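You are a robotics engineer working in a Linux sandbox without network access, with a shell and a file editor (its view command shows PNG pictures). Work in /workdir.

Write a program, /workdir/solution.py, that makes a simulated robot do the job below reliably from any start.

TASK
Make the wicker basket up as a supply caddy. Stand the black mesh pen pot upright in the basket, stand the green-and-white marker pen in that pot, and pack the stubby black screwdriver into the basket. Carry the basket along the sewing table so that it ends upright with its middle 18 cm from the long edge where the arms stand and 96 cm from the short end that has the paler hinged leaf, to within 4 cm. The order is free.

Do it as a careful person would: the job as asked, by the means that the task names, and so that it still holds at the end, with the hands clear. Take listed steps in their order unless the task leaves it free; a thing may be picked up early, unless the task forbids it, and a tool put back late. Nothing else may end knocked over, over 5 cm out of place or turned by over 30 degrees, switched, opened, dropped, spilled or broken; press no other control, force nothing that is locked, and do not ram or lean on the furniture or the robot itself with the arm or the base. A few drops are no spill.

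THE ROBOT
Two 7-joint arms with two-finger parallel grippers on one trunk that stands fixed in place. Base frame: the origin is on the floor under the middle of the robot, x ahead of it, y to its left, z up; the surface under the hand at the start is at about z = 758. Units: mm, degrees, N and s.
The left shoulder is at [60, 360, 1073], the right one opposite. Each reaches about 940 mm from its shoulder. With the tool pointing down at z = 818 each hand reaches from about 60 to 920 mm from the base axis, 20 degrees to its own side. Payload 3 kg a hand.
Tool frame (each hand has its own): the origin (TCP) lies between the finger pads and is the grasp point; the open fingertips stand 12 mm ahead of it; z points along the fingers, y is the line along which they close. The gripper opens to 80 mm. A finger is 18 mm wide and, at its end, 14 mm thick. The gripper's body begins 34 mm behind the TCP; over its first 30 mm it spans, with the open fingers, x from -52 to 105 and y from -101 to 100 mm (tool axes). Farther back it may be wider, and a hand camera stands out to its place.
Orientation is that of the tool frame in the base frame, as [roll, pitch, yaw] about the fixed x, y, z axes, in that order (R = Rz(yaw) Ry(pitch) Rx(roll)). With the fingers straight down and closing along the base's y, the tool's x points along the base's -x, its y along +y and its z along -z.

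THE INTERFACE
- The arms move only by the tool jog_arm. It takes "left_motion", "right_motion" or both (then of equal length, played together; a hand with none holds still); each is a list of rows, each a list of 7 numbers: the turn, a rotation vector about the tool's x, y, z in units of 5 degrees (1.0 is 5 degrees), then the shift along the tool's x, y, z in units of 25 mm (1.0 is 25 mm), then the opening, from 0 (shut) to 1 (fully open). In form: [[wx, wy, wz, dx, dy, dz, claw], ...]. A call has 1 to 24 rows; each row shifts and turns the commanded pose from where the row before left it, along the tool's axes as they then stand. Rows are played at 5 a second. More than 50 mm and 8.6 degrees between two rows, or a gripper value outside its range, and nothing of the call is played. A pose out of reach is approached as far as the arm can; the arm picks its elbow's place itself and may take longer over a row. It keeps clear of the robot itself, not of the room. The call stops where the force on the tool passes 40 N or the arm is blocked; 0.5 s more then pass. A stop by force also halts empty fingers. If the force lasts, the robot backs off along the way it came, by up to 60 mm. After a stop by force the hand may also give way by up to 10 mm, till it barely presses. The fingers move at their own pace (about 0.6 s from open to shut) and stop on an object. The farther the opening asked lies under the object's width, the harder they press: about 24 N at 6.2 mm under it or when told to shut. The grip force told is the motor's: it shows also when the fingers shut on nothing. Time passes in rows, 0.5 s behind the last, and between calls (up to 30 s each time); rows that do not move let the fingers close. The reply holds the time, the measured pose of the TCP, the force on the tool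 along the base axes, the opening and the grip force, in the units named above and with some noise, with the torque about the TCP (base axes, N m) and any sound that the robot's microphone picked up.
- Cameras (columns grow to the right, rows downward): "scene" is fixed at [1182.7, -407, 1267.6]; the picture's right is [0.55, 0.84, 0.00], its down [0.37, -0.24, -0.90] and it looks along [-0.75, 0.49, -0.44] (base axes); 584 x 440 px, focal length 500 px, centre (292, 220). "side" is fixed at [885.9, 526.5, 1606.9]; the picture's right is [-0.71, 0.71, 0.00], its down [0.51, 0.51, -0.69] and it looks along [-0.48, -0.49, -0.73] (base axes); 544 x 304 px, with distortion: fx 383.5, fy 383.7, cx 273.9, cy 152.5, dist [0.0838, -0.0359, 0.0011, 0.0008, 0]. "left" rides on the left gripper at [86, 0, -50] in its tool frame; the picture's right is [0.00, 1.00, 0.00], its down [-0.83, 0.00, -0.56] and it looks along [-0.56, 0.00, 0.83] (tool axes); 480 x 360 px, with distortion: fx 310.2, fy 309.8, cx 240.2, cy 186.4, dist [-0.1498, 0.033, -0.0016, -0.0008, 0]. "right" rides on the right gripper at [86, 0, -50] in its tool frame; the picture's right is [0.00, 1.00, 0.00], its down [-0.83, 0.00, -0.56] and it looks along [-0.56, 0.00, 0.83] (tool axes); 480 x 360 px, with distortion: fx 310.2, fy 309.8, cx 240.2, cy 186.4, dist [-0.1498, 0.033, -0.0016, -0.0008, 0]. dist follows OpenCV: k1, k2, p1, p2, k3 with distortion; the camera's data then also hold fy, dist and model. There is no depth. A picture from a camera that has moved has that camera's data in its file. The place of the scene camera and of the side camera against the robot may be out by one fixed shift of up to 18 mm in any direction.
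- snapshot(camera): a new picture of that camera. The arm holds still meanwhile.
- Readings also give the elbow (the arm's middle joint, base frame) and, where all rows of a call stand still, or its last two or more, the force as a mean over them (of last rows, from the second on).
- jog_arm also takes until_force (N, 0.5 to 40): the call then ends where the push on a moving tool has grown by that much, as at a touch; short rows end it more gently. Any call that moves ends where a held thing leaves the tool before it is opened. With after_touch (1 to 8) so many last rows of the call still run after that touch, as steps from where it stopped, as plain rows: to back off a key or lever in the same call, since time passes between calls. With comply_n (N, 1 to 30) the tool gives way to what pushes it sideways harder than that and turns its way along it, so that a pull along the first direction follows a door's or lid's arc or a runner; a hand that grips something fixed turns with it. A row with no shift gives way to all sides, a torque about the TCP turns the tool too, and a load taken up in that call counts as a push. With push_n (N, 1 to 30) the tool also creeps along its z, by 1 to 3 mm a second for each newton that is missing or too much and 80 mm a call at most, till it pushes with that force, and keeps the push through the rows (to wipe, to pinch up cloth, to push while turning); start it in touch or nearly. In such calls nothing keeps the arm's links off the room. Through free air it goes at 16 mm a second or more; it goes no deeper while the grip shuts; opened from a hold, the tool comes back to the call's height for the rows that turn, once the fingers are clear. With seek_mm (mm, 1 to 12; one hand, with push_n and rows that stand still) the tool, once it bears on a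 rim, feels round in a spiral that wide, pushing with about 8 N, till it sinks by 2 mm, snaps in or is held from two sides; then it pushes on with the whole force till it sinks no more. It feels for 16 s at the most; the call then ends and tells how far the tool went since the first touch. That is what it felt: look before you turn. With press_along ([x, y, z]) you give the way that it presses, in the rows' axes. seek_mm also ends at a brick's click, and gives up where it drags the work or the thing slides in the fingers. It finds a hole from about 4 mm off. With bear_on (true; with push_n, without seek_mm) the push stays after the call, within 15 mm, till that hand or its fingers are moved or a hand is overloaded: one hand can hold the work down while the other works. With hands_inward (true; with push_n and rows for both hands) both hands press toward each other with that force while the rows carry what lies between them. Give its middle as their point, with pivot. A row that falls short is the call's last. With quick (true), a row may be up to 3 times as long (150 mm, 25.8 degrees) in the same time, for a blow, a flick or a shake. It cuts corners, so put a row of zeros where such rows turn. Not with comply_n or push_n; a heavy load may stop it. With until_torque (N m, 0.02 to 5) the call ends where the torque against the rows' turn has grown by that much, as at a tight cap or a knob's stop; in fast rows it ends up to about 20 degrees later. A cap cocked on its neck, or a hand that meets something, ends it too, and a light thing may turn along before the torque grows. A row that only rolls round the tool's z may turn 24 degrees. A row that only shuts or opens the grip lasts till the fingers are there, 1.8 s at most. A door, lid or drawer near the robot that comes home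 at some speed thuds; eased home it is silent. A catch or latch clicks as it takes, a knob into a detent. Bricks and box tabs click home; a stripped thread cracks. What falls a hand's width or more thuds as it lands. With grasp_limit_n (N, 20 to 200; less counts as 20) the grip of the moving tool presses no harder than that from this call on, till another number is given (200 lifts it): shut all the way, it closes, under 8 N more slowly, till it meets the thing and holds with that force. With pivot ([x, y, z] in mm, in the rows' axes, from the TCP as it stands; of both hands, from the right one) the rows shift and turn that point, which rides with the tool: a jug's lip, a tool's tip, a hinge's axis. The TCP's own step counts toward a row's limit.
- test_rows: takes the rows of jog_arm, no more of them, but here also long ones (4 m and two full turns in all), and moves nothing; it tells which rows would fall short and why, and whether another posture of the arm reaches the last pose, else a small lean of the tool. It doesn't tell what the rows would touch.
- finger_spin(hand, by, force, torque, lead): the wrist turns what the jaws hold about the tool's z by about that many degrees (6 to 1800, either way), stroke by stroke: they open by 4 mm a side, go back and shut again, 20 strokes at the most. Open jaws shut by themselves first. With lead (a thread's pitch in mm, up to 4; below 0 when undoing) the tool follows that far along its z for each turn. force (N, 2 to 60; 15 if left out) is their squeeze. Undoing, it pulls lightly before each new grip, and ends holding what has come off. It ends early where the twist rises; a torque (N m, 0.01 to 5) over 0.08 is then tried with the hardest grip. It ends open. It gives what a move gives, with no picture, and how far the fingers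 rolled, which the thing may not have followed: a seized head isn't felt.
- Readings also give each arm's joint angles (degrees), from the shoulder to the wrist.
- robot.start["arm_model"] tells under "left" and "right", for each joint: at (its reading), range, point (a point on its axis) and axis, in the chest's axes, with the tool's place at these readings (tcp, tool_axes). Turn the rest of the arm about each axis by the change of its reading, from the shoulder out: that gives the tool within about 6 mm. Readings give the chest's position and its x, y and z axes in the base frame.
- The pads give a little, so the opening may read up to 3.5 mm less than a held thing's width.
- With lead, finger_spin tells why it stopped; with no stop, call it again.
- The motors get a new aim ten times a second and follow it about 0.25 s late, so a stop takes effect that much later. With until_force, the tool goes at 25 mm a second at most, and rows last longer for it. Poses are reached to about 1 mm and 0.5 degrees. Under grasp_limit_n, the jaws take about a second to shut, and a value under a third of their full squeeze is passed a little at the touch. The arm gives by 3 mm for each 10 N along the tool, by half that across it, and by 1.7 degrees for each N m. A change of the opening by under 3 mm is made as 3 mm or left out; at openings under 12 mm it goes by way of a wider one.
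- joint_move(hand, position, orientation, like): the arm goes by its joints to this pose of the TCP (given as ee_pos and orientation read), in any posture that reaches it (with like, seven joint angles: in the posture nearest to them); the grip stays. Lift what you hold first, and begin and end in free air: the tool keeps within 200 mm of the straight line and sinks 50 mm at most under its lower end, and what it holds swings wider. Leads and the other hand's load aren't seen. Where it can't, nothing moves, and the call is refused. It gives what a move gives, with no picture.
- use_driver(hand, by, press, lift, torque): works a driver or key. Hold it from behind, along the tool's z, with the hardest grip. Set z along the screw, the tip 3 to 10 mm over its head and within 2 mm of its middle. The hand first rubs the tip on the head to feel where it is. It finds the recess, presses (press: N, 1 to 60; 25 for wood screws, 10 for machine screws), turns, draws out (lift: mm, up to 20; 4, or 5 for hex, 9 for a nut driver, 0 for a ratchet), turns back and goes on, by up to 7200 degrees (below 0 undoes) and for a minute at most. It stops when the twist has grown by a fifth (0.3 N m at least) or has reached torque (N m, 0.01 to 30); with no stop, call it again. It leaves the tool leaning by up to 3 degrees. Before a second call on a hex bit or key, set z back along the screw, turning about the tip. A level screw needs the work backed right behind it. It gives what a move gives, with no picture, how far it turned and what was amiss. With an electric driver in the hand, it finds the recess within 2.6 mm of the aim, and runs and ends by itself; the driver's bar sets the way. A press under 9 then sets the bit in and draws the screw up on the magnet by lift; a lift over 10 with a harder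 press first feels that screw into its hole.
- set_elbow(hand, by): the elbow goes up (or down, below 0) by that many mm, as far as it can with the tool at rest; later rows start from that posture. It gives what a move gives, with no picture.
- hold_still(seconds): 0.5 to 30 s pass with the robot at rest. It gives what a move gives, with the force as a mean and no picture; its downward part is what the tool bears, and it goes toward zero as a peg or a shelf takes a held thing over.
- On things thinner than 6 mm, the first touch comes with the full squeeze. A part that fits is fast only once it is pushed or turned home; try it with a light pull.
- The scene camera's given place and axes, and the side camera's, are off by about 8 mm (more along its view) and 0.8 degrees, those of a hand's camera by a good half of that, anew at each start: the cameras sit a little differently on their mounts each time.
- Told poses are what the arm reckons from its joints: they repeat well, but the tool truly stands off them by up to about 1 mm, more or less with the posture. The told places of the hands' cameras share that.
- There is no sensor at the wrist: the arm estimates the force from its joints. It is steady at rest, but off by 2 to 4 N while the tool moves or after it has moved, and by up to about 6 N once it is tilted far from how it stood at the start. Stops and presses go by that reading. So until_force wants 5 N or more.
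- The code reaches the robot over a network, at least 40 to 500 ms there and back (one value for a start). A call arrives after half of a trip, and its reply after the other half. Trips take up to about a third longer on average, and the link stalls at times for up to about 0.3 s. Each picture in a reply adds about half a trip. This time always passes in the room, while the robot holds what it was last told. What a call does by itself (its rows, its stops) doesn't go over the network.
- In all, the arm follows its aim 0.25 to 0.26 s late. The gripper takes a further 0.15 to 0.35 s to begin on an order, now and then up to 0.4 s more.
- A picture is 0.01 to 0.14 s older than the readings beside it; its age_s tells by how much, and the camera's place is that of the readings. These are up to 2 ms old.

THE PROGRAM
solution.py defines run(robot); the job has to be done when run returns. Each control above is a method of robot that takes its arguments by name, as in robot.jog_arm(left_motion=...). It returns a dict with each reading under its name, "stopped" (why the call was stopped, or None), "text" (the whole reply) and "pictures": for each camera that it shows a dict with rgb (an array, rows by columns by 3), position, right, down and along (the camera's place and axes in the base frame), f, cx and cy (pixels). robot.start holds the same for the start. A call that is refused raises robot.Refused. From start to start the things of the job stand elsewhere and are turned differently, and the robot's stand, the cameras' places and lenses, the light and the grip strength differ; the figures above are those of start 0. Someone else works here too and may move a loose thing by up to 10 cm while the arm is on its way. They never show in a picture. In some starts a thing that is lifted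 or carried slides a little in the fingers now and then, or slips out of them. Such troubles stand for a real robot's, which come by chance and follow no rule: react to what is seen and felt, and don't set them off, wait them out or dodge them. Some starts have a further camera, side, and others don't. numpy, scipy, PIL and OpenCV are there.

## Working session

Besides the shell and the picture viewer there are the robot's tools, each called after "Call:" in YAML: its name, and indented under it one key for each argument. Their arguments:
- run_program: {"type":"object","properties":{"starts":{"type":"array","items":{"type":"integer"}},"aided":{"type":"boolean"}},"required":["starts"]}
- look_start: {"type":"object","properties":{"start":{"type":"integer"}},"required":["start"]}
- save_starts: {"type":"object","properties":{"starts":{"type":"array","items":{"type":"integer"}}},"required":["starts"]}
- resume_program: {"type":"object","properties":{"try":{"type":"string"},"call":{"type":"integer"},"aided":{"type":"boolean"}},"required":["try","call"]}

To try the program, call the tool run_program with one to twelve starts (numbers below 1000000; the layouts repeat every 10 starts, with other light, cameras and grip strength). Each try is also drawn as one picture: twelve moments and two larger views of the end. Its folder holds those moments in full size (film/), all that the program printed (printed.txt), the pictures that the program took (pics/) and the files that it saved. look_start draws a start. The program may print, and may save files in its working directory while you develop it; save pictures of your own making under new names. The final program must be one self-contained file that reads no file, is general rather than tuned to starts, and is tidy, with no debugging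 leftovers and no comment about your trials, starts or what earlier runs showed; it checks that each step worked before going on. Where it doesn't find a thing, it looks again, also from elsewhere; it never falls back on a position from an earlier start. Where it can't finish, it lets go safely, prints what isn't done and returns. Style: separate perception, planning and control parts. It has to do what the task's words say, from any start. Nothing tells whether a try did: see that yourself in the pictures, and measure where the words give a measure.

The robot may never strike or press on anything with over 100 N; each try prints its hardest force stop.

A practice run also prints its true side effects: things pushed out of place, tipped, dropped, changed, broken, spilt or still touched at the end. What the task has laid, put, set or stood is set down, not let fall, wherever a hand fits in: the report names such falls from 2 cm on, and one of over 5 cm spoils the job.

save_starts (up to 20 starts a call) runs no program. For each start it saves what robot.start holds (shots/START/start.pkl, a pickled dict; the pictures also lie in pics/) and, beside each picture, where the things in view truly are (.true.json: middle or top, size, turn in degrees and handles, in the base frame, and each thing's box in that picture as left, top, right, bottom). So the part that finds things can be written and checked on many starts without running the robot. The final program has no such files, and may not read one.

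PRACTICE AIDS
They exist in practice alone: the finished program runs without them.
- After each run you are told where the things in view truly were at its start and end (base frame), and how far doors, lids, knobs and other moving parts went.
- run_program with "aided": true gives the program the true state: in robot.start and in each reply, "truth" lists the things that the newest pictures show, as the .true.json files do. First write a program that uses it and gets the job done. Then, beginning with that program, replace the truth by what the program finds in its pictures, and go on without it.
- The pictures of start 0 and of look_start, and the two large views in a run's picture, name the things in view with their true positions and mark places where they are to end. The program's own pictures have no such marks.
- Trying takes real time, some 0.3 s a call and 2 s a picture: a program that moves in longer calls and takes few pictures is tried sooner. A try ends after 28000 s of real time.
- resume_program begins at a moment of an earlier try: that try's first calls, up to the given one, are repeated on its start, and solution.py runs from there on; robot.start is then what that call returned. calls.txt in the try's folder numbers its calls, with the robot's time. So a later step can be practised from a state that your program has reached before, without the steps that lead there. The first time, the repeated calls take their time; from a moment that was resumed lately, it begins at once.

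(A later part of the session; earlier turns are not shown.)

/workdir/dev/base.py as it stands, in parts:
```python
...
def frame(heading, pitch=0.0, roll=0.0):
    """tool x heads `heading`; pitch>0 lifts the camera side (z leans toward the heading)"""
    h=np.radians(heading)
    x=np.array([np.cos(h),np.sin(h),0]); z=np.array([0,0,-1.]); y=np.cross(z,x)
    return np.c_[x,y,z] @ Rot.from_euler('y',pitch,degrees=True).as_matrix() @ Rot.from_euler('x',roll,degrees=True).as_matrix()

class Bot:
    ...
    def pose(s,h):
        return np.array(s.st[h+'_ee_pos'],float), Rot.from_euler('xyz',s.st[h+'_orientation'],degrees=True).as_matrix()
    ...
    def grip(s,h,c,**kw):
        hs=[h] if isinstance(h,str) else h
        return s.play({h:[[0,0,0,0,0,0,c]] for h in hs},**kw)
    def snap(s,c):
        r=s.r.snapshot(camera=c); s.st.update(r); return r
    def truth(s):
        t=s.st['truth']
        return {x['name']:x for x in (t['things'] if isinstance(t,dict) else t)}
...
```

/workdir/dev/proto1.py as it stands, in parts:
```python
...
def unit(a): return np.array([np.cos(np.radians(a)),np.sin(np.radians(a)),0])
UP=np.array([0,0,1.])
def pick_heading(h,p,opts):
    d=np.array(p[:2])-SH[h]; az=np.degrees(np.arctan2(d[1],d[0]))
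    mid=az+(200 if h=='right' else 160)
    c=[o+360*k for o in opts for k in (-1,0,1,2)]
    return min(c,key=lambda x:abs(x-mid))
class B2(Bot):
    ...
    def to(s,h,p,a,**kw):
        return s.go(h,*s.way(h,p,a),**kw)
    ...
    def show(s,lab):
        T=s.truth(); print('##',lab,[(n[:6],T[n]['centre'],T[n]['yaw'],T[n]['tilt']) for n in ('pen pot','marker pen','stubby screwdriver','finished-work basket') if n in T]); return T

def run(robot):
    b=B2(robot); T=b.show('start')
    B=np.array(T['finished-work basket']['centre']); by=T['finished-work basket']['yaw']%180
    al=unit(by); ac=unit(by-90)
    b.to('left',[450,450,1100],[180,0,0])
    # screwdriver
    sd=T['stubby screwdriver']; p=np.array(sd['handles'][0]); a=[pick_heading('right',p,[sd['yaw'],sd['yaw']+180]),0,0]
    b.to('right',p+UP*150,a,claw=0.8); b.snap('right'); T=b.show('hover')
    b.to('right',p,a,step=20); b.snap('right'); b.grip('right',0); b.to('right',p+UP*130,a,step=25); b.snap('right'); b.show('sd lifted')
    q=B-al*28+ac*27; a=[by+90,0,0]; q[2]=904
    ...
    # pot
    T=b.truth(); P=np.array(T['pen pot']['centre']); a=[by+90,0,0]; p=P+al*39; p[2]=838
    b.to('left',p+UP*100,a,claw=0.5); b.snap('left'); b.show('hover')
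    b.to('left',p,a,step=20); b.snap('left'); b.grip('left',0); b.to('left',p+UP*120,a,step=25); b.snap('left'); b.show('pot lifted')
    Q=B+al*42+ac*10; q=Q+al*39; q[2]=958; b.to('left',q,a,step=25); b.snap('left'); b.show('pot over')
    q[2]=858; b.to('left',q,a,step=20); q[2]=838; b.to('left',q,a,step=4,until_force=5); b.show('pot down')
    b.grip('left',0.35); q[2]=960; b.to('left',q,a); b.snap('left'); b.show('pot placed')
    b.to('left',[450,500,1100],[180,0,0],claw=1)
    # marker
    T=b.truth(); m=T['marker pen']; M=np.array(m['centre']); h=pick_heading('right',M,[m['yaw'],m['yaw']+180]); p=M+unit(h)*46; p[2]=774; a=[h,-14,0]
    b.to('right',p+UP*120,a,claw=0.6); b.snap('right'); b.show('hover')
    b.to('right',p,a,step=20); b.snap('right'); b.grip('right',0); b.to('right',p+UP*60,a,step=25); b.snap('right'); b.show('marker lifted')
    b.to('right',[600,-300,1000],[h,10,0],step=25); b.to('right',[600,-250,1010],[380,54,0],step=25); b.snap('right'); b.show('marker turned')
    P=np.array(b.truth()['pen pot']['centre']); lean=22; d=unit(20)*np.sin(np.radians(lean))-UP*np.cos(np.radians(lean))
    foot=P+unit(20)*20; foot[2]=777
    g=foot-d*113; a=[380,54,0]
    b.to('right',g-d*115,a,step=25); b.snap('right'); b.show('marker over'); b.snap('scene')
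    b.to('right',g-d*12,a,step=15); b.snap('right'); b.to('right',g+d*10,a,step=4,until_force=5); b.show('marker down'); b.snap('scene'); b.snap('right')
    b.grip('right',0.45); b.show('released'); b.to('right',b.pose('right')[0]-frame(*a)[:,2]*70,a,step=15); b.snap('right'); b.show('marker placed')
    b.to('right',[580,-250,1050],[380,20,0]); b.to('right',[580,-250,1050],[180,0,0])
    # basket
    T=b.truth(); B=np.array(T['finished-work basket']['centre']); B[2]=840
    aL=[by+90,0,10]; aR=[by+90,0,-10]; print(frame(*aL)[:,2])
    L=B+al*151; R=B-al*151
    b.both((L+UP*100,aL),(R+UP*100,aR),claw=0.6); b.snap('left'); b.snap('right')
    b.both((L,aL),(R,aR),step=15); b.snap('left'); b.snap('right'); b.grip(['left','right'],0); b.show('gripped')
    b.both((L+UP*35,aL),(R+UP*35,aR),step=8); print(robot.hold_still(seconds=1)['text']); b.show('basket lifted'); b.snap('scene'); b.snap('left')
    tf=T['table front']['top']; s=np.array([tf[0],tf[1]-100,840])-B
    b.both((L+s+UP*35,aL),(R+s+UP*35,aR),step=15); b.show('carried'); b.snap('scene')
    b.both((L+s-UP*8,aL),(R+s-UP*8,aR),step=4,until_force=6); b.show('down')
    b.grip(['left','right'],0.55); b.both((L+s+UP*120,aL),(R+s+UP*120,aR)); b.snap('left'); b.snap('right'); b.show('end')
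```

View /workdir/dev/m.png

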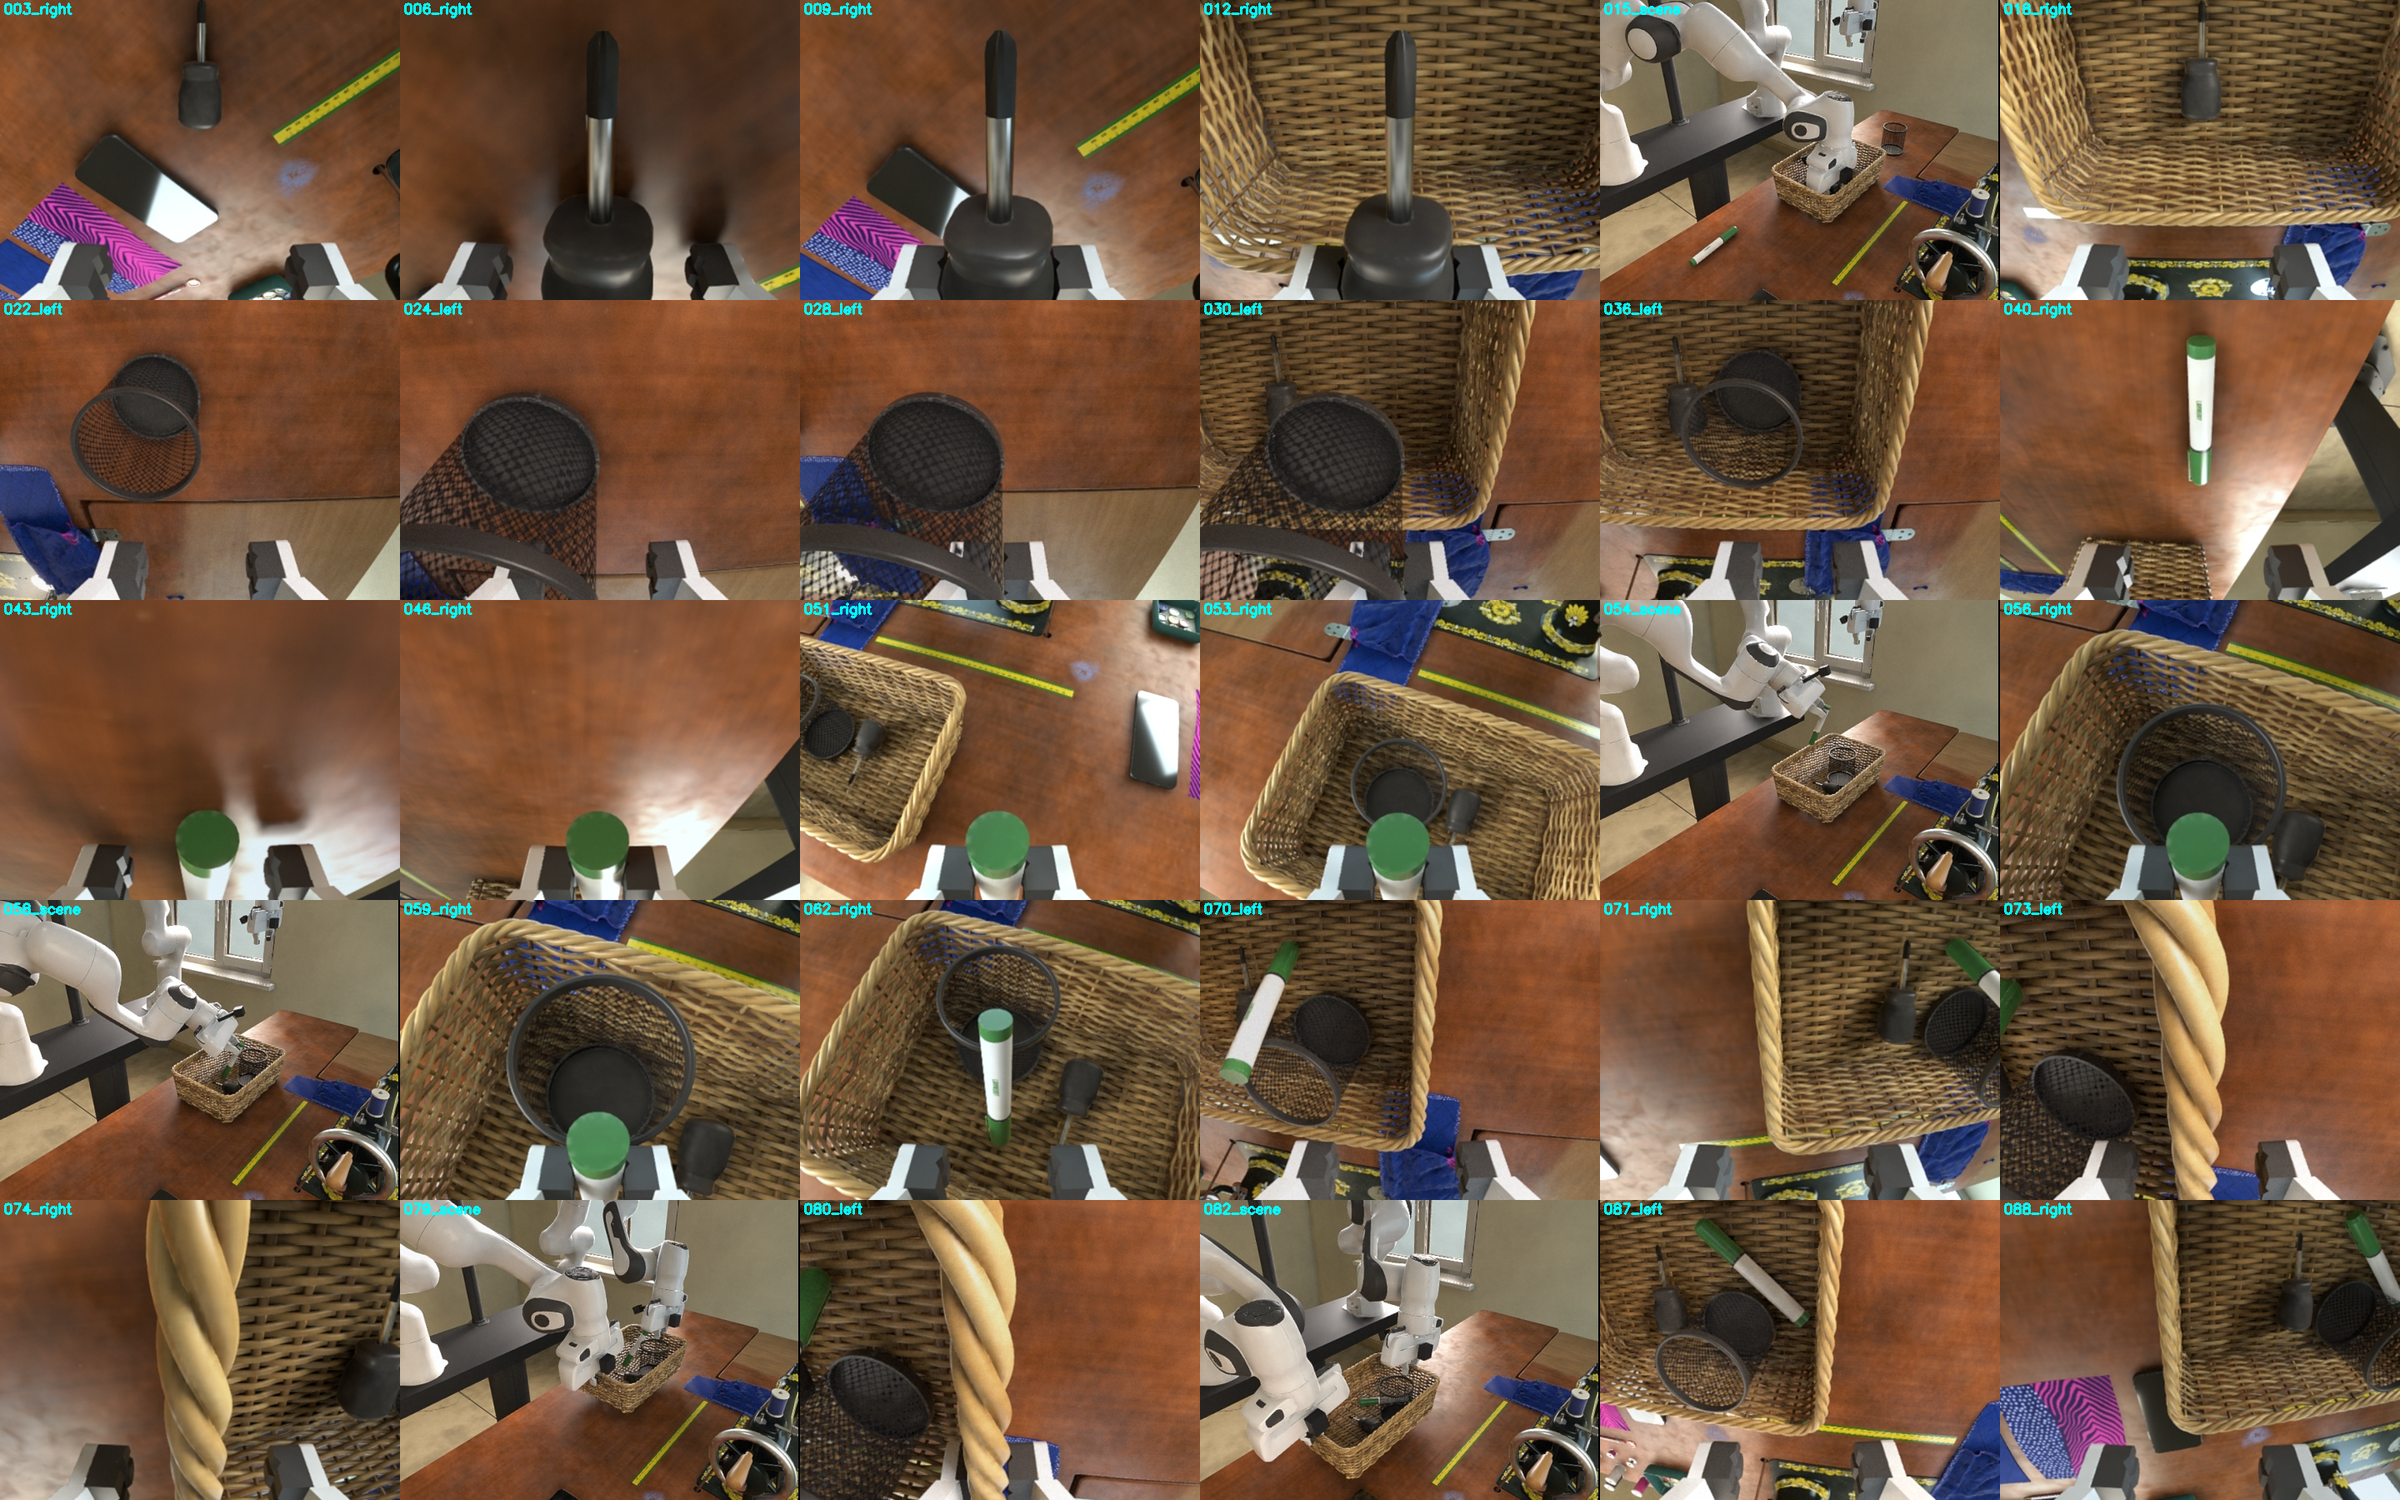

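```bash
cd /workdir; python3 - <<'E'
s=open('dev/proto1.py').read()
a=s.index('    # marker'); b=s.index('    # basket')
s=s[:a]+'''    # marker
    T=b.truth(); m=T['marker pen']; M=np.array(m['centre']); h=pick_heading('right',M,[m['yaw'],m['yaw']+180])
    if abs(h-180)<50 and M[0]>750: h+=180
    p=M-unit(h)*46; p[2]=775; a=[h,32,0]
    b.to('right',p+UP*120,a,claw=0.6); b.snap('right'); b.show('hover')
    b.to('right',p,a,step=20); b.show('at'); b.grip('right',0); b.to('right',p+UP*60,a,step=25); b.snap('right'); b.show('marker lifted')
    b.to('right',[600,-300,1000],[h,0,0],step=25); b.show('m up'); b.to('right',[600,-250,1010],[by+180,-48,0],step=25); b.snap('right'); b.show('marker turned')
    P=np.array(b.truth()['pen pot']['centre']); lean=10; d=-al*np.sin(np.radians(lean))-UP*np.cos(np.radians(lean))
    foot=P-al*10; foot[2]=775
    g=foot-d*113-al*8; a=[by+180,-48,0]
    b.to('right',g-d*115,a,step=25); b.snap('right'); b.show('marker over'); b.snap('scene')
    b.to('right',g-d*12,a,step=15); b.snap('right'); b.to('right',g+d*10,a,step=4,until_force=5); b.show('marker down'); b.snap('scene')
    b.grip('right',0.5); b.show('released'); b.to('right',b.pose('right')[0]-frame(*a)[:,2]*30+UP*60,a,step=15); b.snap('right'); b.show('marker placed')
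    b.to('right',[580,-250,1050],[270,0,0]); b.to('right',[580,-250,1050],[180,0,0])
'''+s[b:]
s=s.replace("L=B+al*151; R=B-al*151","L=B+al*154; R=B-al*154").replace("aL=[by+90,0,10]; aR=[by+90,0,-10]; print(frame(*aL)[:,2])","aL=[by+90,0,5]; aR=[by+90,0,-5]")
s=s.replace("print(robot.hold_still(seconds=1)['text'])","robot.hold_still(seconds=1)")
s=s.replace("def run(robot):\n","_log=open('log.txt','w')\ndef print(*a):\n    _log.write(' '.join(map(str,a))+'\\n'); _log.flush()\ndef run(robot):\n")
open('dev/proto1.py','w').write(s)
E
cat dev/base.py dev/proto1.py > solution.py
```

```text
(no output)
```

Call:
run_program:
  starts: [1,5,6,7,9,18]
  aided: true

```text
start 1: the program crashed; ended at 86 s after 64 calls; force stops 0; side effects: basket is still touched; marker is still touched; picture: runs/005_start1/film.png
truly, at the start (base frame, mm): pen pot middle [546.0, 476.0, 807.0], turned 116.0 degrees; basket top [639.0, 8.0, 766.0], turned -81.0 degrees; marker pen middle [589.0, -487.0, 767.0], turned -105.0 degrees; stubby screwdriver middle [834.0, -305.0, 774.0], turned -66.0 degrees; finished-work basket middle [639.0, 8.0, 808.0], turned -81.0 degrees; table front top [660.0, -160.0, 758.0], turned -90.0 degrees
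truly, at the end (base frame, mm): pen pot middle [639.0, 50.0, 835.0], turned 115.0 degrees; basket top [637.0, 2.0, 789.0], turned -80.0 degrees; marker pen middle [638.0, 63.0, 853.0], turned -84.0 degrees; stubby screwdriver middle [645.0, -26.0, 807.0], turned -170.0 degrees; finished-work basket middle [638.0, 5.0, 831.0], turned -80.0 degrees; table front top [660.0, -160.0, 758.0], turned -90.0 degrees; mobile phone middle [835.0, -415.0, 762.0], turned -86.0 degrees; phone pouch middle [945.0, 159.0, 765.0], its own corners [[787.0, 194.0, 759.0], [787.0, 100.0, 759.0], [1058.0, 93.0, 761.0], [1077.0, 224.0, 764.0]], 100% lying open; winder spindle middle [1038.0, -158.0, 950.0], turned to 0.0 degrees (shut 0.0, open 360.0); hand wheel middle [1050.0, -219.0, 903.0], turned to -0.0 degrees (shut 0.0, open 360.0); navy thread spool middle [1050.0, -118.0, 968.0], turned -90.0 degrees; hand crank middle [1050.0, -298.0, 956.0], turned to -0.0 degrees (shut 0.0, open 360.0); bobbin winder lever middle [1081.0, -162.0, 954.0], turned to 0.0 degrees (shut 0.0, open 50.0); thread take-up lever middle [1050.0, 113.0, 920.0], slid to -0.0 (shut -35.0, open 12.0); needle bar middle [1054.0, 99.0, 865.0], slid to 7.7 (shut -3.0, open 29.0)
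truly, parts that move: hand crank turns from 0 (shut) to 360 (open) degrees: -0 at the start, -0 to -0 on the way, -0 at the end; stitch length lever turns from 30 (shut) to -28 (open) degrees: 22 at the start, 22 to 22 on the way, 22 at the end; hand wheel turns from 0 (shut) to 360 (open) degrees: -0 at the start, -0 to -0 on the way, -0 at the end; winder spindle turns from 0 (shut) to 360 (open) degrees: 0 at the start, 0 to 0 on the way, 0 at the end; bobbin winder lever turns from 0 (shut) to 50 (open) degrees: 0 at the start, 0 to 0 on the way, 0 at the end; thread take-up lever slides from -35 (shut) to 12 (open) mm: -0 at the start, -0 to -0 on the way, -0 at the end; needle bar slides from -3 (shut) to 29 (open) mm: 7.7 at the start, 7.7 to 7.7 on the way, 7.7 at the end; foot pressure screw turns from -180 (shut) to 180 (open) degrees: 0 at the start, 0 to 0 on the way, 0 at the end
Traceback (most recent call last):
  File "solution.py", line 122, in run
    tf=T['table front']['top']; s=np.array([tf[0],tf[1]-100,840])-B
       ~^^^^^^^^^^^^^^^
KeyError: 'table front'

start 5: the program ran to its end; ended at 95 s after 72 calls; force stops 1, the hardest at 40 N; side effects: none; picture: runs/005_start5/film.png
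truly, at the start (base frame, mm): pen pot middle [579.0, 404.0, 807.0], turned 75.0 degrees; basket top [647.0, 167.0, 766.0], turned 88.0 degrees; marker pen middle [596.0, -359.0, 767.0], turned -7.0 degrees; stubby screwdriver middle [829.0, -216.0, 774.0], turned 103.0 degrees; finished-work basket middle [647.0, 167.0, 808.0], turned 88.0 degrees; table front top [660.0, -110.0, 758.0], turned -90.0 degrees
truly, at the end (base frame, mm): pen pot middle [655.0, -167.0, 815.0], turned 74.0 degrees; basket top [654.0, -210.0, 766.0], turned 88.0 degrees; marker pen middle [656.0, -161.0, 831.0], turned 88.0 degrees; stubby screwdriver middle [695.0, -240.0, 782.0], turned -3.0 degrees; finished-work basket middle [654.0, -210.0, 808.0], turned 88.0 degrees; table front top [660.0, -110.0, 758.0], turned -90.0 degrees; mobile phone middle [835.0, -365.0, 762.0], turned -86.0 degrees; cut ankara piece middle [863.0, -507.0, 758.0], its own corners [[762.0, -432.0, 758.0], [763.0, -580.0, 758.0], [960.0, -579.0, 758.0], [959.0, -431.0, 759.0]], 100% lying open; stitch length lever middle [998.0, -106.0, 829.0], turned to 22.0 degrees (shut 30.0, open -28.0); hand wheel middle [1050.0, -169.0, 903.0], turned to -0.0 degrees (shut 0.0, open 360.0); stray button middle [1005.0, -450.0, 760.0], turned -80.0 degrees; quilted lining piece middle [862.0, -677.0, 759.0], its own corners [[766.0, -596.0, 758.0], [758.0, -744.0, 758.0], [956.0, -755.0, 759.0], [963.0, -606.0, 759.0]], 100% lying open; phone pouch middle [945.0, 209.0, 765.0], its own corners [[787.0, 244.0, 759.0], [787.0, 150.0, 759.0], [1058.0, 143.0, 761.0], [1077.0, 274.0, 764.0]], 100% lying open; pencil middle [1005.0, -550.0, 762.0], turned -87.0 degrees; thread take-up lever middle [1050.0, 163.0,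 920.0], slid to -0.0 (shut -35.0, open 12.0); needle bar middle [1054.0, 149.0, 865.0], slid to 7.7 (shut -3.0, open 29.0)
truly, parts that move: hand crank turns from 0 (shut) to 360 (open) degrees: -0 at the start, -0 to -0 on the way, -0 at the end; hand wheel turns from 0 (shut) to 360 (open) degrees: -0 at the start, -0 to -0 on the way, -0 at the end; stitch length lever turns from 30 (shut) to -28 (open) degrees: 22 at the start, 22 to 22 on the way, 22 at the end; winder spindle turns from 0 (shut) to 360 (open) degrees: 0 at the start, 0 to 0 on the way, 0 at the end; bobbin winder lever turns from 0 (shut) to 50 (open) degrees: 0 at the start, 0 to 0 on the way, 0 at the end; needle bar slides from -3 (shut) to 29 (open) mm: 7.7 at the start, 7.7 to 7.7 on the way, 7.7 at the end; thread take-up lever slides from -35 (shut) to 12 (open) mm: -0 at the start, -0 to -0 on the way, -0 at the end; foot pressure screw turns from -180 (shut) to 180 (open) degrees: 0 at the start, 0 to 0 on the way, 0 at the end

start 6: the program ran to its end; ended at 93 s after 71 calls; force stops 1, the hardest at 55 N; side effects: none; picture: runs/005_start6/film.png
truly, at the start (base frame, mm): pen pot middle [540.0, 419.0, 807.0], turned -180.0 degrees; basket top [610.0, 100.0, 766.0], turned -90.0 degrees; marker pen middle [509.0, -167.0, 767.0], turned 36.0 degrees; stubby screwdriver middle [627.0, -431.0, 774.0], turned 105.0 degrees; finished-work basket middle [610.0, 100.0, 808.0], turned -90.0 degrees; table front top [610.0, -60.0, 758.0], turned -90.0 degrees
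truly, at the end (base frame, mm): pen pot middle [632.0, -116.0, 822.0], turned -179.0 degrees; basket top [605.0, -163.0, 776.0], turned -90.0 degrees; marker pen middle [482.0, -142.0, 766.0], turned 39.0 degrees; stubby screwdriver middle [605.0, -190.0, 792.0], turned -179.0 degrees; finished-work basket middle [609.0, -163.0, 818.0], turned -90.0 degrees; table front top [610.0, -60.0, 758.0], turned -90.0 degrees; mobile phone middle [785.0, -315.0, 762.0], turned -86.0 degrees; middle table drawer middle [561.0, -400.0, 666.0], slid to 0.0 (shut 0.0, open 240.0); cut ankara piece middle [813.0, -457.0, 758.0], its own corners [[713.0, -382.0, 758.0], [713.0, -530.0, 758.0], [910.0, -529.0, 758.0], [909.0, -381.0, 759.0]], 100% lying open; stitch length lever middle [948.0, -56.0, 829.0], turned to 22.0 degrees (shut 30.0, open -28.0); winder spindle middle [988.0, -58.0, 950.0], turned to 0.0 degrees (shut 0.0, open 360.0); navy thread spool middle [1000.0, -18.0, 968.0], turned -90.0 degrees; hand crank middle [1000.0, -198.0, 956.0], turned to -0.0 degrees (shut 0.0, open 360.0); stray button middle [955.0, -400.0, 760.0], turned -80.0 degrees; hand wheel middle [1000.0, -119.0, 903.0], turned to -0.0 degrees (shut 0.0, open 360.0); quilted lining piece middle [812.0, -627.0, 759.0], its own corners [[716.0, -546.0, 758.0], [708.0, -694.0, 758.0], [906.0, -705.0, 759.0], [913.0, -556.0, 759.0]], 100% lying open
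truly, parts that move: middle table drawer slides from 0 (shut) to 240 (open) mm: 0 at the start, 0 to 0 on the way, 0 at the end; right table drawer slides from 0 (shut) to 240 (open) mm: 0 at the start, 0 to 0 on the way, 0 at the end; stitch length lever turns from 30 (shut) to -28 (open) degrees: 22 at the start, 22 to 22 on the way, 22 at the end; winder spindle turns from 0 (shut) to 360 (open) degrees: 0 at the start, 0 to 0 on the way, 0 at the end; needle bar slides from -3 (shut) to 29 (open) mm: 7.7 at the start, 7.7 to 7.7 on the way, 7.7 at the end; foot pressure screw turns from -180 (shut) to 180 (open) degrees: 0 at the start, 0 to 0 on the way, 0 at the end; presser foot slides from 0 (shut) to 10 (open) mm: 1 at the start, 1 to 1 on the way, 1 at the end; hand wheel turns from 0 (shut) to 360 (open) degrees: -0 at the start, -0 to -0 on the way, -0 at the end

start 7: the program ran to its end; ended at 102 s after 71 calls; force stops 1, the hardest at 40 N; side effects: none; picture: runs/005_start7/film.png
truly, at the start (base frame, mm): pen pot middle [539.0, 602.0, 807.0], turned -72.0 degrees; basket top [590.0, 130.0, 766.0], turned -98.0 degrees; marker pen middle [625.0, -351.0, 767.0], turned 145.0 degrees; stubby screwdriver middle [620.0, -179.0, 774.0], turned -112.0 degrees; finished-work basket middle [590.0, 130.0, 808.0], turned -98.0 degrees; table front top [610.0, -60.0, 758.0], turned -90.0 degrees; mobile phone middle [785.0, -315.0, 762.0], turned -86.0 degrees; hand crank middle [1000.0, -198.0, 956.0], turned to -0.0 degrees (shut 0.0, open 360.0); winder spindle middle [988.0, -58.0, 950.0], turned to 0.0 degrees (shut 0.0, open 360.0); hand wheel middle [1000.0, -119.0, 903.0], turned to -0.0 degrees (shut 0.0, open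 360.0); navy thread spool middle [1000.0, -18.0, 968.0], turned -90.0 degrees
truly, at the end (base frame, mm): pen pot middle [626.0, -118.0, 815.0], turned -73.0 degrees; basket top [610.0, -160.0, 766.0], turned -98.0 degrees; marker pen middle [629.0, -104.0, 835.0], turned -102.0 degrees; stubby screwdriver middle [607.0, -188.0, 782.0], turned 170.0 degrees; finished-work basket middle [610.0, -160.0, 808.0], turned -98.0 degrees; table front top [610.0, -60.0, 758.0], turned -90.0 degrees; mobile phone middle [785.0, -315.0, 762.0], turned -86.0 degrees; cut ankara piece middle [813.0, -457.0, 758.0], its own corners [[713.0, -382.0, 758.0], [713.0, -530.0, 758.0], [910.0, -529.0, 758.0], [909.0, -381.0, 759.0]], 100% lying open; stitch length lever middle [948.0, -56.0, 829.0], turned to 22.0 degrees (shut 30.0, open -28.0); winder spindle middle [988.0, -58.0, 950.0], turned to 0.0 degrees (shut 0.0, open 360.0); navy thread spool middle [1000.0, -18.0, 968.0], turned -90.0 degrees; hand wheel middle [1000.0, -119.0, 903.0], turned to -0.0 degrees (shut 0.0, open 360.0); bobbin winder lever middle [1031.0, -62.0, 954.0], turned to 0.0 degrees (shut 0.0, open 50.0); hand crank middle [1000.0, -198.0, 956.0], turned to -0.0 degrees (shut 0.0, open 360.0); stray button middle [955.0, -400.0, 760.0], turned -80.0 degrees; phone pouch middle [895.0, 259.0, 765.0], its own corners [[737.0, 294.0, 759.0], [737.0, 200.0, 759.0], [1008.0, 193.0, 761.0], [1027.0, 324.0, 764.0]], 100% lying open
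truly, parts that move: hand crank turns from 0 (shut) to 360 (open) degrees: -0 at the start, -0 to -0 on the way, -0 at the end; winder spindle turns from 0 (shut) to 360 (open) degrees: 0 at the start, 0 to 0 on the way, 0 at the end; hand wheel turns from 0 (shut) to 360 (open) degrees: -0 at the start, -0 to -0 on the way, -0 at the end; stitch length lever turns from 30 (shut) to -28 (open) degrees: 22 at the start, 22 to 22 on the way, 22 at the end; bobbin winder lever turns from 0 (shut) to 50 (open) degrees: 0 at the start, 0 to 0 on the way, 0 at the end; thread take-up lever slides from -35 (shut) to 12 (open) mm: -0 at the start, -0 to -0 on the way, -0 at the end; needle bar slides from -3 (shut) to 29 (open) mm: 7.7 at the start, 7.7 to 7.7 on the way, 7.7 at the end; foot pressure screw turns from -180 (shut) to 180 (open) degrees: 0 at the start, 0 to 0 on the way, 0 at the end

start 9: the program ran to its end; ended at 111 s after 71 calls; force stops 1, the hardest at 40 N; side effects: none; picture: runs/005_start9/film.png
truly, at the start (base frame, mm): pen pot middle [542.0, 422.0, 807.0], turned 113.0 degrees; basket top [623.0, 16.0, 766.0], turned 101.0 degrees; marker pen middle [572.0, -299.0, 767.0], turned -108.0 degrees; stubby screwdriver middle [663.0, -576.0, 774.0], turned -152.0 degrees; finished-work basket middle [623.0, 16.0, 808.0], turned 101.0 degrees; table front top [660.0, -160.0, 758.0], turned -90.0 degrees; mobile phone middle [835.0, -415.0, 762.0], turned -86.0 degrees
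truly, at the end (base frame, mm): pen pot middle [656.0, -222.0, 818.0], turned 118.0 degrees; basket top [653.0, -269.0, 771.0], turned 102.0 degrees; marker pen middle [656.0, -216.0, 834.0], turned -82.0 degrees; stubby screwdriver middle [620.0, -534.0, 774.0], turned -96.0 degrees; finished-work basket middle [653.0, -268.0, 813.0], turned 102.0 degrees; table front top [660.0, -160.0, 758.0], turned -90.0 degrees; mobile phone middle [835.0, -415.0, 762.0], turned -86.0 degrees; cut ankara piece middle [863.0, -557.0, 758.0], its own corners [[762.0, -482.0, 758.0], [763.0, -630.0, 758.0], [960.0, -629.0, 758.0], [959.0, -481.0, 759.0]], 100% lying open; middle table drawer middle [611.0, -500.0, 666.0], slid to 0.0 (shut 0.0, open 240.0); hand crank middle [1050.0, -298.0, 956.0], turned to -0.0 degrees (shut 0.0, open 360.0); stitch length lever middle [998.0, -156.0, 829.0], turned to 22.0 degrees (shut 30.0, open -28.0); winder spindle middle [1038.0, -158.0, 950.0], turned to 0.0 degrees (shut 0.0, open 360.0); quilted lining piece middle [862.0, -727.0, 759.0], its own corners [[766.0, -646.0, 758.0], [758.0, -794.0, 758.0], [956.0, -805.0, 759.0], [963.0, -656.0, 759.0]], 100% lying open; hand wheel middle [1050.0, -219.0, 903.0], turned to -0.0 degrees (shut 0.0, open 360.0); pencil middle [1005.0, -600.0, 762.0], turned -87.0 degrees; navy thread spool middle [1050.0, -118.0, 968.0], turned -90.0 degrees
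truly, parts that move: middle table drawer slides from 0 (shut) to 240 (open) mm: 0 at the start, 0 to 0 on the way, 0 at the end; right table drawer slides from 0 (shut) to 240 (open) mm: 0 at the start, 0 to 0 on the way, 0 at the end; stitch length lever turns from 30 (shut) to -28 (open) degrees: 22 at the start, 22 to 22 on the way, 22 at the end; winder spindle turns from 0 (shut) to 360 (open) degrees: 0 at the start, 0 to 0 on the way, 0 at the end; needle bar slides from -3 (shut) to 29 (open) mm: 7.7 at the start, 7.7 to 7.7 on the way, 7.7 at the end; foot pressure screw turns from -180 (shut) to 180 (open) degrees: 0 at the start, 0 to 0 on the way, 0 at the end; presser foot slides from 0 (shut) to 10 (open) mm: 1 at the start, 1 to 1 on the way, 1 at the end; thread tension dial turns from -120 (shut) to 120 (open) degrees: 0 at the start, 0 to 0 on the way, 0 at the end

start 18: the program ran to its end; ended at 93 s after 71 calls; force stops 0; side effects: none; picture: runs/005_start18/film.png
truly, at the start (base frame, mm): pen pot middle [701.0, 333.0, 807.0], turned -91.0 degrees; basket top [660.0, 0.0, 766.0], turned -90.0 degrees; marker pen middle [592.0, -372.0, 767.0], turned 94.0 degrees; stubby screwdriver middle [765.0, -286.0, 774.0], turned 140.0 degrees; finished-work basket middle [660.0, 0.0, 808.0], turned -90.0 degrees; table front top [660.0, -160.0, 758.0], turned -90.0 degrees
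truly, at the end (base frame, mm): pen pot middle [665.0, -227.0, 815.0], turned -90.0 degrees; basket top [655.0, -268.0, 766.0], turned -90.0 degrees; marker pen middle [671.0, -223.0, 831.0], turned 79.0 degrees; stubby screwdriver middle [657.0, -297.0, 782.0], turned 180.0 degrees; finished-work basket middle [655.0, -268.0, 808.0], turned -90.0 degrees; table front top [660.0, -160.0, 758.0], turned -90.0 degrees; mobile phone middle [835.0, -415.0, 762.0], turned -86.0 degrees; cut ankara piece middle [863.0, -557.0, 758.0], its own corners [[762.0, -482.0, 758.0], [763.0, -630.0, 758.0], [960.0, -629.0, 758.0], [959.0, -481.0, 759.0]], 100% lying open; stitch length lever middle [998.0, -156.0, 829.0], turned to 22.0 degrees (shut 30.0, open -28.0); winder spindle middle [1038.0, -158.0, 950.0], turned to 0.0 degrees (shut 0.0, open 360.0); navy thread spool middle [1050.0, -118.0, 968.0], turned -90.0 degrees; hand crank middle [1050.0, -298.0, 956.0], turned to -0.0 degrees (shut 0.0, open 360.0); stray button middle [1005.0, -500.0, 760.0], turned -80.0 degrees; hand wheel middle [1050.0, -219.0, 903.0], turned to -0.0 degrees (shut 0.0, open 360.0); quilted lining piece middle [862.0, -727.0, 759.0], its own corners [[766.0, -646.0, 758.0], [758.0, -794.0, 758.0], [956.0, -805.0, 759.0], [963.0, -656.0, 759.0]], 100% lying open; bobbin winder lever middle [1081.0, -162.0, 954.0], turned to 0.0 degrees (shut 0.0, open 50.0)
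truly, parts that move: hand crank turns from 0 (shut) to 360 (open) degrees: -0 at the start, -0 to -0 on the way, -0 at the end; stitch length lever turns from 30 (shut) to -28 (open) degrees: 22 at the start, 22 to 22 on the way, 22 at the end; hand wheel turns from 0 (shut) to 360 (open) degrees: -0 at the start, -0 to -0 on the way, -0 at the end; winder spindle turns from 0 (shut) to 360 (open) degrees: 0 at the start, 0 to 0 on the way, 0 at the end; bobbin winder lever turns from 0 (shut) to 50 (open) degrees: 0 at the start, 0 to 0 on the way, 0 at the end; thread take-up lever slides from -35 (shut) to 12 (open) mm: -0 at the start, -0 to -0 on the way, -0 at the end; needle bar slides from -3 (shut) to 29 (open) mm: 7.7 at the start, 7.7 to 7.7 on the way, 7.7 at the end; foot pressure screw turns from -180 (shut) to 180 (open) degrees: 0 at the start, 0 to 0 on the way, 0 at the end
```

```bash
cd /workdir; cat > dev/lg.py <<'E'
import sys,re,ast
for d in sys.argv[1:]:
    print('=====',d); prev={}
    last=''
    for l in open(d+'/log.txt'):
        if l.startswith('##'):
            lab,rest=l[3:].split(' [',1); T={n:(c,y,t) for n,c,y,t in ast.literal_eval('['+rest)}
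            ch=[f"{n[:3]} {[int(v) for v in c]} {y:.0f} {t}" for n,(c,y,t) in T.items() if n in prev and (max(abs(a-b) for a,b in zip(c,prev[n][0]))>2 or abs(t-prev[n][2])>1)]
            print(' ',lab,last,'|',' ; '.join(ch)); prev.update(T)
        elif l.startswith('STOP'):
            if 'as much as was asked' not in l: print('   ',l.strip()[:230])
        else:
            m=re.match(r'\s+t=(\S+) (\w)\w+ (\[.*?\]).* o (\S+) (\S+)',l)
            if m: last=f"t{m[1]} {m[2]}{[int(v) for v in ast.literal_eval(m[3])]} o{m[4]}/{m[5]}"
E
python3 dev/lg.py runs/005_start{6,9}; for s in 1 5 7 18; do python3 dev/lg.py runs/005_start$s | grep -A1 "=====\|STOP\|marker down\|marker placed\|basket lifted\|carried" | grep -v "^--"; done
```

```text
===== runs/005_start6
  start  | 
  hover t4.7 r[634, -456, 925] o63.9/0.0 | 
  sd lifted t10.0 r[633, -455, 904] o35.2/23.4 | stu [627, -430, 906] 106 0
  sd over t15.5 r[639, 71, 905] o35.2/22.7 | stu [613, 72, 907] -180 0
  sd down t19.0 r[636, 73, 780] o35.2/23.0 | stu [610, 73, 783] -179 1
  sd placed t21.8 r[637, 71, 950] o52.2/0.0 | 
  hover t26.8 l[539, 457, 937] o40.0/0.1 | 
  pot lifted t31.5 l[539, 457, 957] o5.3/22.6 | pen [540, 421, 926] -178 0
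  pot over t34.5 l[620, 181, 957] o5.1/23.3 | pen [621, 145, 926] -178 0
  pot down t37.9 l[620, 181, 846] o5.3/23.5 | pen [621, 144, 815] -178 0
  pot placed t40.7 l[620, 181, 960] o28.2/0.1 | 
  hover t45.9 r[545, -140, 895] o47.9/0.1 | 
    STOP stopped in row 6 (right hand): the force on the tool passed its limit at 55 N (the readings are from after the stop); the commanded pose is now the measured one
  at t47.7 r[549, -136, 831] o47.9/0.1 | 
  marker lifted t50.2 r[546, -140, 835] o0.0/18.2 | 
  m up t52.9 r[599, -299, 1000] o0.0/17.9 | 
  marker turned t55.5 r[600, -250, 1009] o0.0/17.9 | 
  marker over t59.5 r[621, 168, 997] o0.0/18.0 | 
  marker down t63.5 r[621, 146, 875] o0.0/18.1 | 
  released t65.0 r[621, 146, 876] o40.0/0.2 | 
  marker placed t67.0 r[621, 123, 956] o40.0/0.1 | 
  gripped t80.2 r[610, -52, 840] o8.5/22.9 | 
  basket lifted t81.7 r[611, -52, 875] o8.7/23.2 | pen [622, 147, 849] -178 0 ; stu [612, 74, 817] -179 0 ; fin [612, 101, 843] -90 0
  carried t87.7 r[610, -313, 878] o8.3/23.5 | pen [621, -115, 849] -178 1 ; stu [611, -188, 818] -179 1 ; fin [611, -161, 843] -90 1
  down t90.0 r[610, -315, 853] o8.3/22.8 | pen [630, -114, 824] -179 6 ; mar [482, -142, 766] 39 161 ; stu [605, -189, 795] -179 6 ; fin [610, -162, 820] -90 6
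  end t92.6 r[609, -315, 959] o44.4/0.1 | stu [605, -190, 792] -179 6
===== runs/005_start9
  start  | 
  hover t5.4 r[686, -564, 925] o64.0/0.2 | 
    STOP stopped in row 8 (right hand): the force on the tool passed its limit at 40 N (the readings are from after the stop); the commanded pose is now the measured one
  sd lifted t11.9 r[686, -563, 903] o0.0/30.9 | stu [620, -534, 774] -96 22
  sd over t17.6 r[653, -7, 901] o0.0/30.9 | 
  sd down t21.9 r[655, -6, 778] o0.0/30.6 | 
  sd placed t25.5 r[655, -6, 949] o52.4/0.1 | fin [624, 13, 808] 101 0
  hover t30.8 l[534, 460, 937] o40.1/0.1 | 
  pot lifted t36.5 l[535, 460, 957] o3.0/44.7 | pen [543, 425, 926] 115 1
  pot over t40.5 l[618, 97, 958] o3.0/45.0 | pen [627, 62, 927] 115 0
  pot down t44.9 l[618, 97, 846] o3.0/45.0 | pen [627, 61, 815] 115 0
  pot placed t48.0 l[616, 97, 960] o27.9/0.1 | 
  hover t55.0 r[585, -255, 895] o48.1/0.1 | 
  at t57.5 r[586, -255, 775] o48.1/0.1 | 
  marker lifted t60.7 r[586, -255, 835] o15.8/45.3 | mar [572, -299, 827] -107 1
  m up t63.3 r[600, -300, 999] o15.8/45.1 | mar [589, -333, 968] -107 32
  marker turned t65.9 r[600, -250, 1011] o15.8/45.4 | mar [600, -250, 964] -75 80
  marker over t69.7 r[621, 83, 998] o15.8/44.8 | mar [620, 84, 952] -76 80
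  marker down t74.8 r[625, 62, 884] o15.8/45.4 | mar [625, 62, 838] -77 79
  released t76.3 r[625, 62, 884] o39.7/0.1 | mar [622, 75, 835] -78 68
  marker placed t78.2 r[629, 40, 964] o39.7/0.2 | 
  gripped t95.9 r[652, -139, 840] o8.4/44.6 | mar [625, 74, 835] -82 65
  basket lifted t97.6 r[652, -137, 871] o8.0/44.7 | pen [625, 60, 835] 117 4 ; mar [623, 73, 853] -83 61 ; fin [622, 11, 831] 102 4
  carried t104.7 r[684, -410, 873] o8.2/44.6 | pen [656, -222, 827] 119 6 ; mar [655, -215, 842] -82 52 ; fin [652, -265, 825] 103 6
  down t106.2 r[685, -412, 875] o8.0/45.3 | 
  end t110.5 r[690, -411, 957] o43.9/0.1 | pen [656, -222, 818] 118 2 ; mar [656, -216, 834] -82 57 ; fin [653, -268, 813] 102 2
===== runs/005_start1
  start  | 
  marker down t65.8 r[641, 54, 884] o15.8/41.1 | mar [640, 53, 838] -78 80
  released t67.1 r[641, 53, 884] o39.6/0.0 | mar [638, 68, 835] -81 68
  marker placed t68.9 r[643, 32, 964] o39.6/0.1 | 
  gripped t83.0 r[662, -144, 841] o8.3/40.7 | mar [640, 67, 835] -84 66
  basket lifted t84.6 r[663, -143, 872] o7.9/41.2 | pen [639, 51, 835] 115 3 ; mar [637, 65, 853] -84 63 ; stu [645, -26, 807] -170 3 ; fin [637, 5, 831] -80 3
===== runs/005_start5
  start  | 
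  marker down t64.2 r[658, 212, 884] o19.4/38.1 | mar [658, 210, 838] 87 79
  released t65.5 r[658, 212, 884] o40.3/0.0 | mar [659, 225, 835] 88 67
  marker placed t67.2 r[657, 189, 963] o40.3/0.1 | 
    STOP stopped in row 7 (left hand): the force on the tool passed its limit at 40 N (the readings are from after the stop); the commanded pose is now the measured one
  gripped t80.9 r[651, 10, 856] o8.4/38.0 | 
  basket lifted t82.1 r[651, 10, 872] o8.4/37.7 | pen [658, 210, 831] 75 0 ; mar [659, 224, 851] 88 67 ; stu [699, 137, 798] -2 0 ; fin [657, 165, 824] 90 0
  carried t90.2 r[644, -366, 879] o8.0/38.5 | pen [654, -168, 832] 74 2 ; mar [655, -155, 851] 89 64 ; stu [695, -242, 802] -3 2 ; fin [653, -213, 826] 89 2
  down t91.9 r[647, -365, 864] o8.0/38.2 | pen [656, -167, 818] 74 2 ; mar [657, -154, 837] 88 64 ; stu [697, -241, 787] -2 2 ; fin [656, -212, 812] 89 2
===== runs/005_start7
  start  | 
  marker down t70.6 r[606, 173, 884] o15.7/28.3 | mar [605, 174, 838] -96 80
  released t72.0 r[606, 173, 884] o39.9/0.0 | mar [609, 188, 835] -101 68
  marker placed t73.8 r[603, 151, 963] o39.9/0.0 | 
    STOP stopped in row 7 (left hand): the force on the tool passed its limit at 40 N (the readings are from after the stop); the commanded pose is now the measured one
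  gripped t88.7 r[569, -23, 858] o8.0/28.1 | 
  basket lifted t89.9 r[568, -25, 873] o8.0/28.1 | pen [606, 171, 830] -73 0 ; mar [609, 186, 850] -101 68 ; stu [587, 102, 797] 170 0 ; fin [590, 129, 823] -98 0
  carried t96.7 r[587, -312, 877] o8.0/28.0 | pen [626, -118, 830] -73 1 ; mar [628, -103, 850] -101 67 ; stu [606, -188, 799] 170 1 ; fin [609, -160, 824] -98 1
  down t98.7 r[587, -314, 862] o8.0/28.0 | pen [626, -119, 816] -73 1 ; mar [629, -104, 836] -101 67 ; stu [607, -188, 784] 170 1 ; fin [610, -161, 809] -98 1
===== runs/005_start18
  start  | 
  marker down t64.1 r[670, 45, 884] o19.3/21.7 | mar [670, 45, 838] 87 80
  released t65.4 r[670, 45, 884] o40.4/0.1 | mar [671, 60, 836] 85 68
  marker placed t67.1 r[669, 23, 964] o40.4/0.1 | 
  gripped t81.0 r[659, -155, 840] o8.5/22.0 | pen [671, 44, 816] -92 2 ; mar [673, 59, 835] 82 65
  basket lifted t82.6 r[659, -155, 868] o7.9/21.7 | pen [665, 40, 827] -91 6 ; mar [667, 55, 845] 79 62 ; stu [655, -35, 800] -180 6 ; fin [655, -4, 824] -89 6
  carried t88.5 r[658, -415, 874] o8.2/22.2 | pen [666, -225, 827] -91 6 ; mar [667, -212, 844] 83 57 ; stu [657, -297, 802] -180 6 ; fin [656, -266, 825] -89 6
  down t89.7 r[657, -416, 870] o7.9/22.1 | fin [656, -267, 822] -89 6
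```

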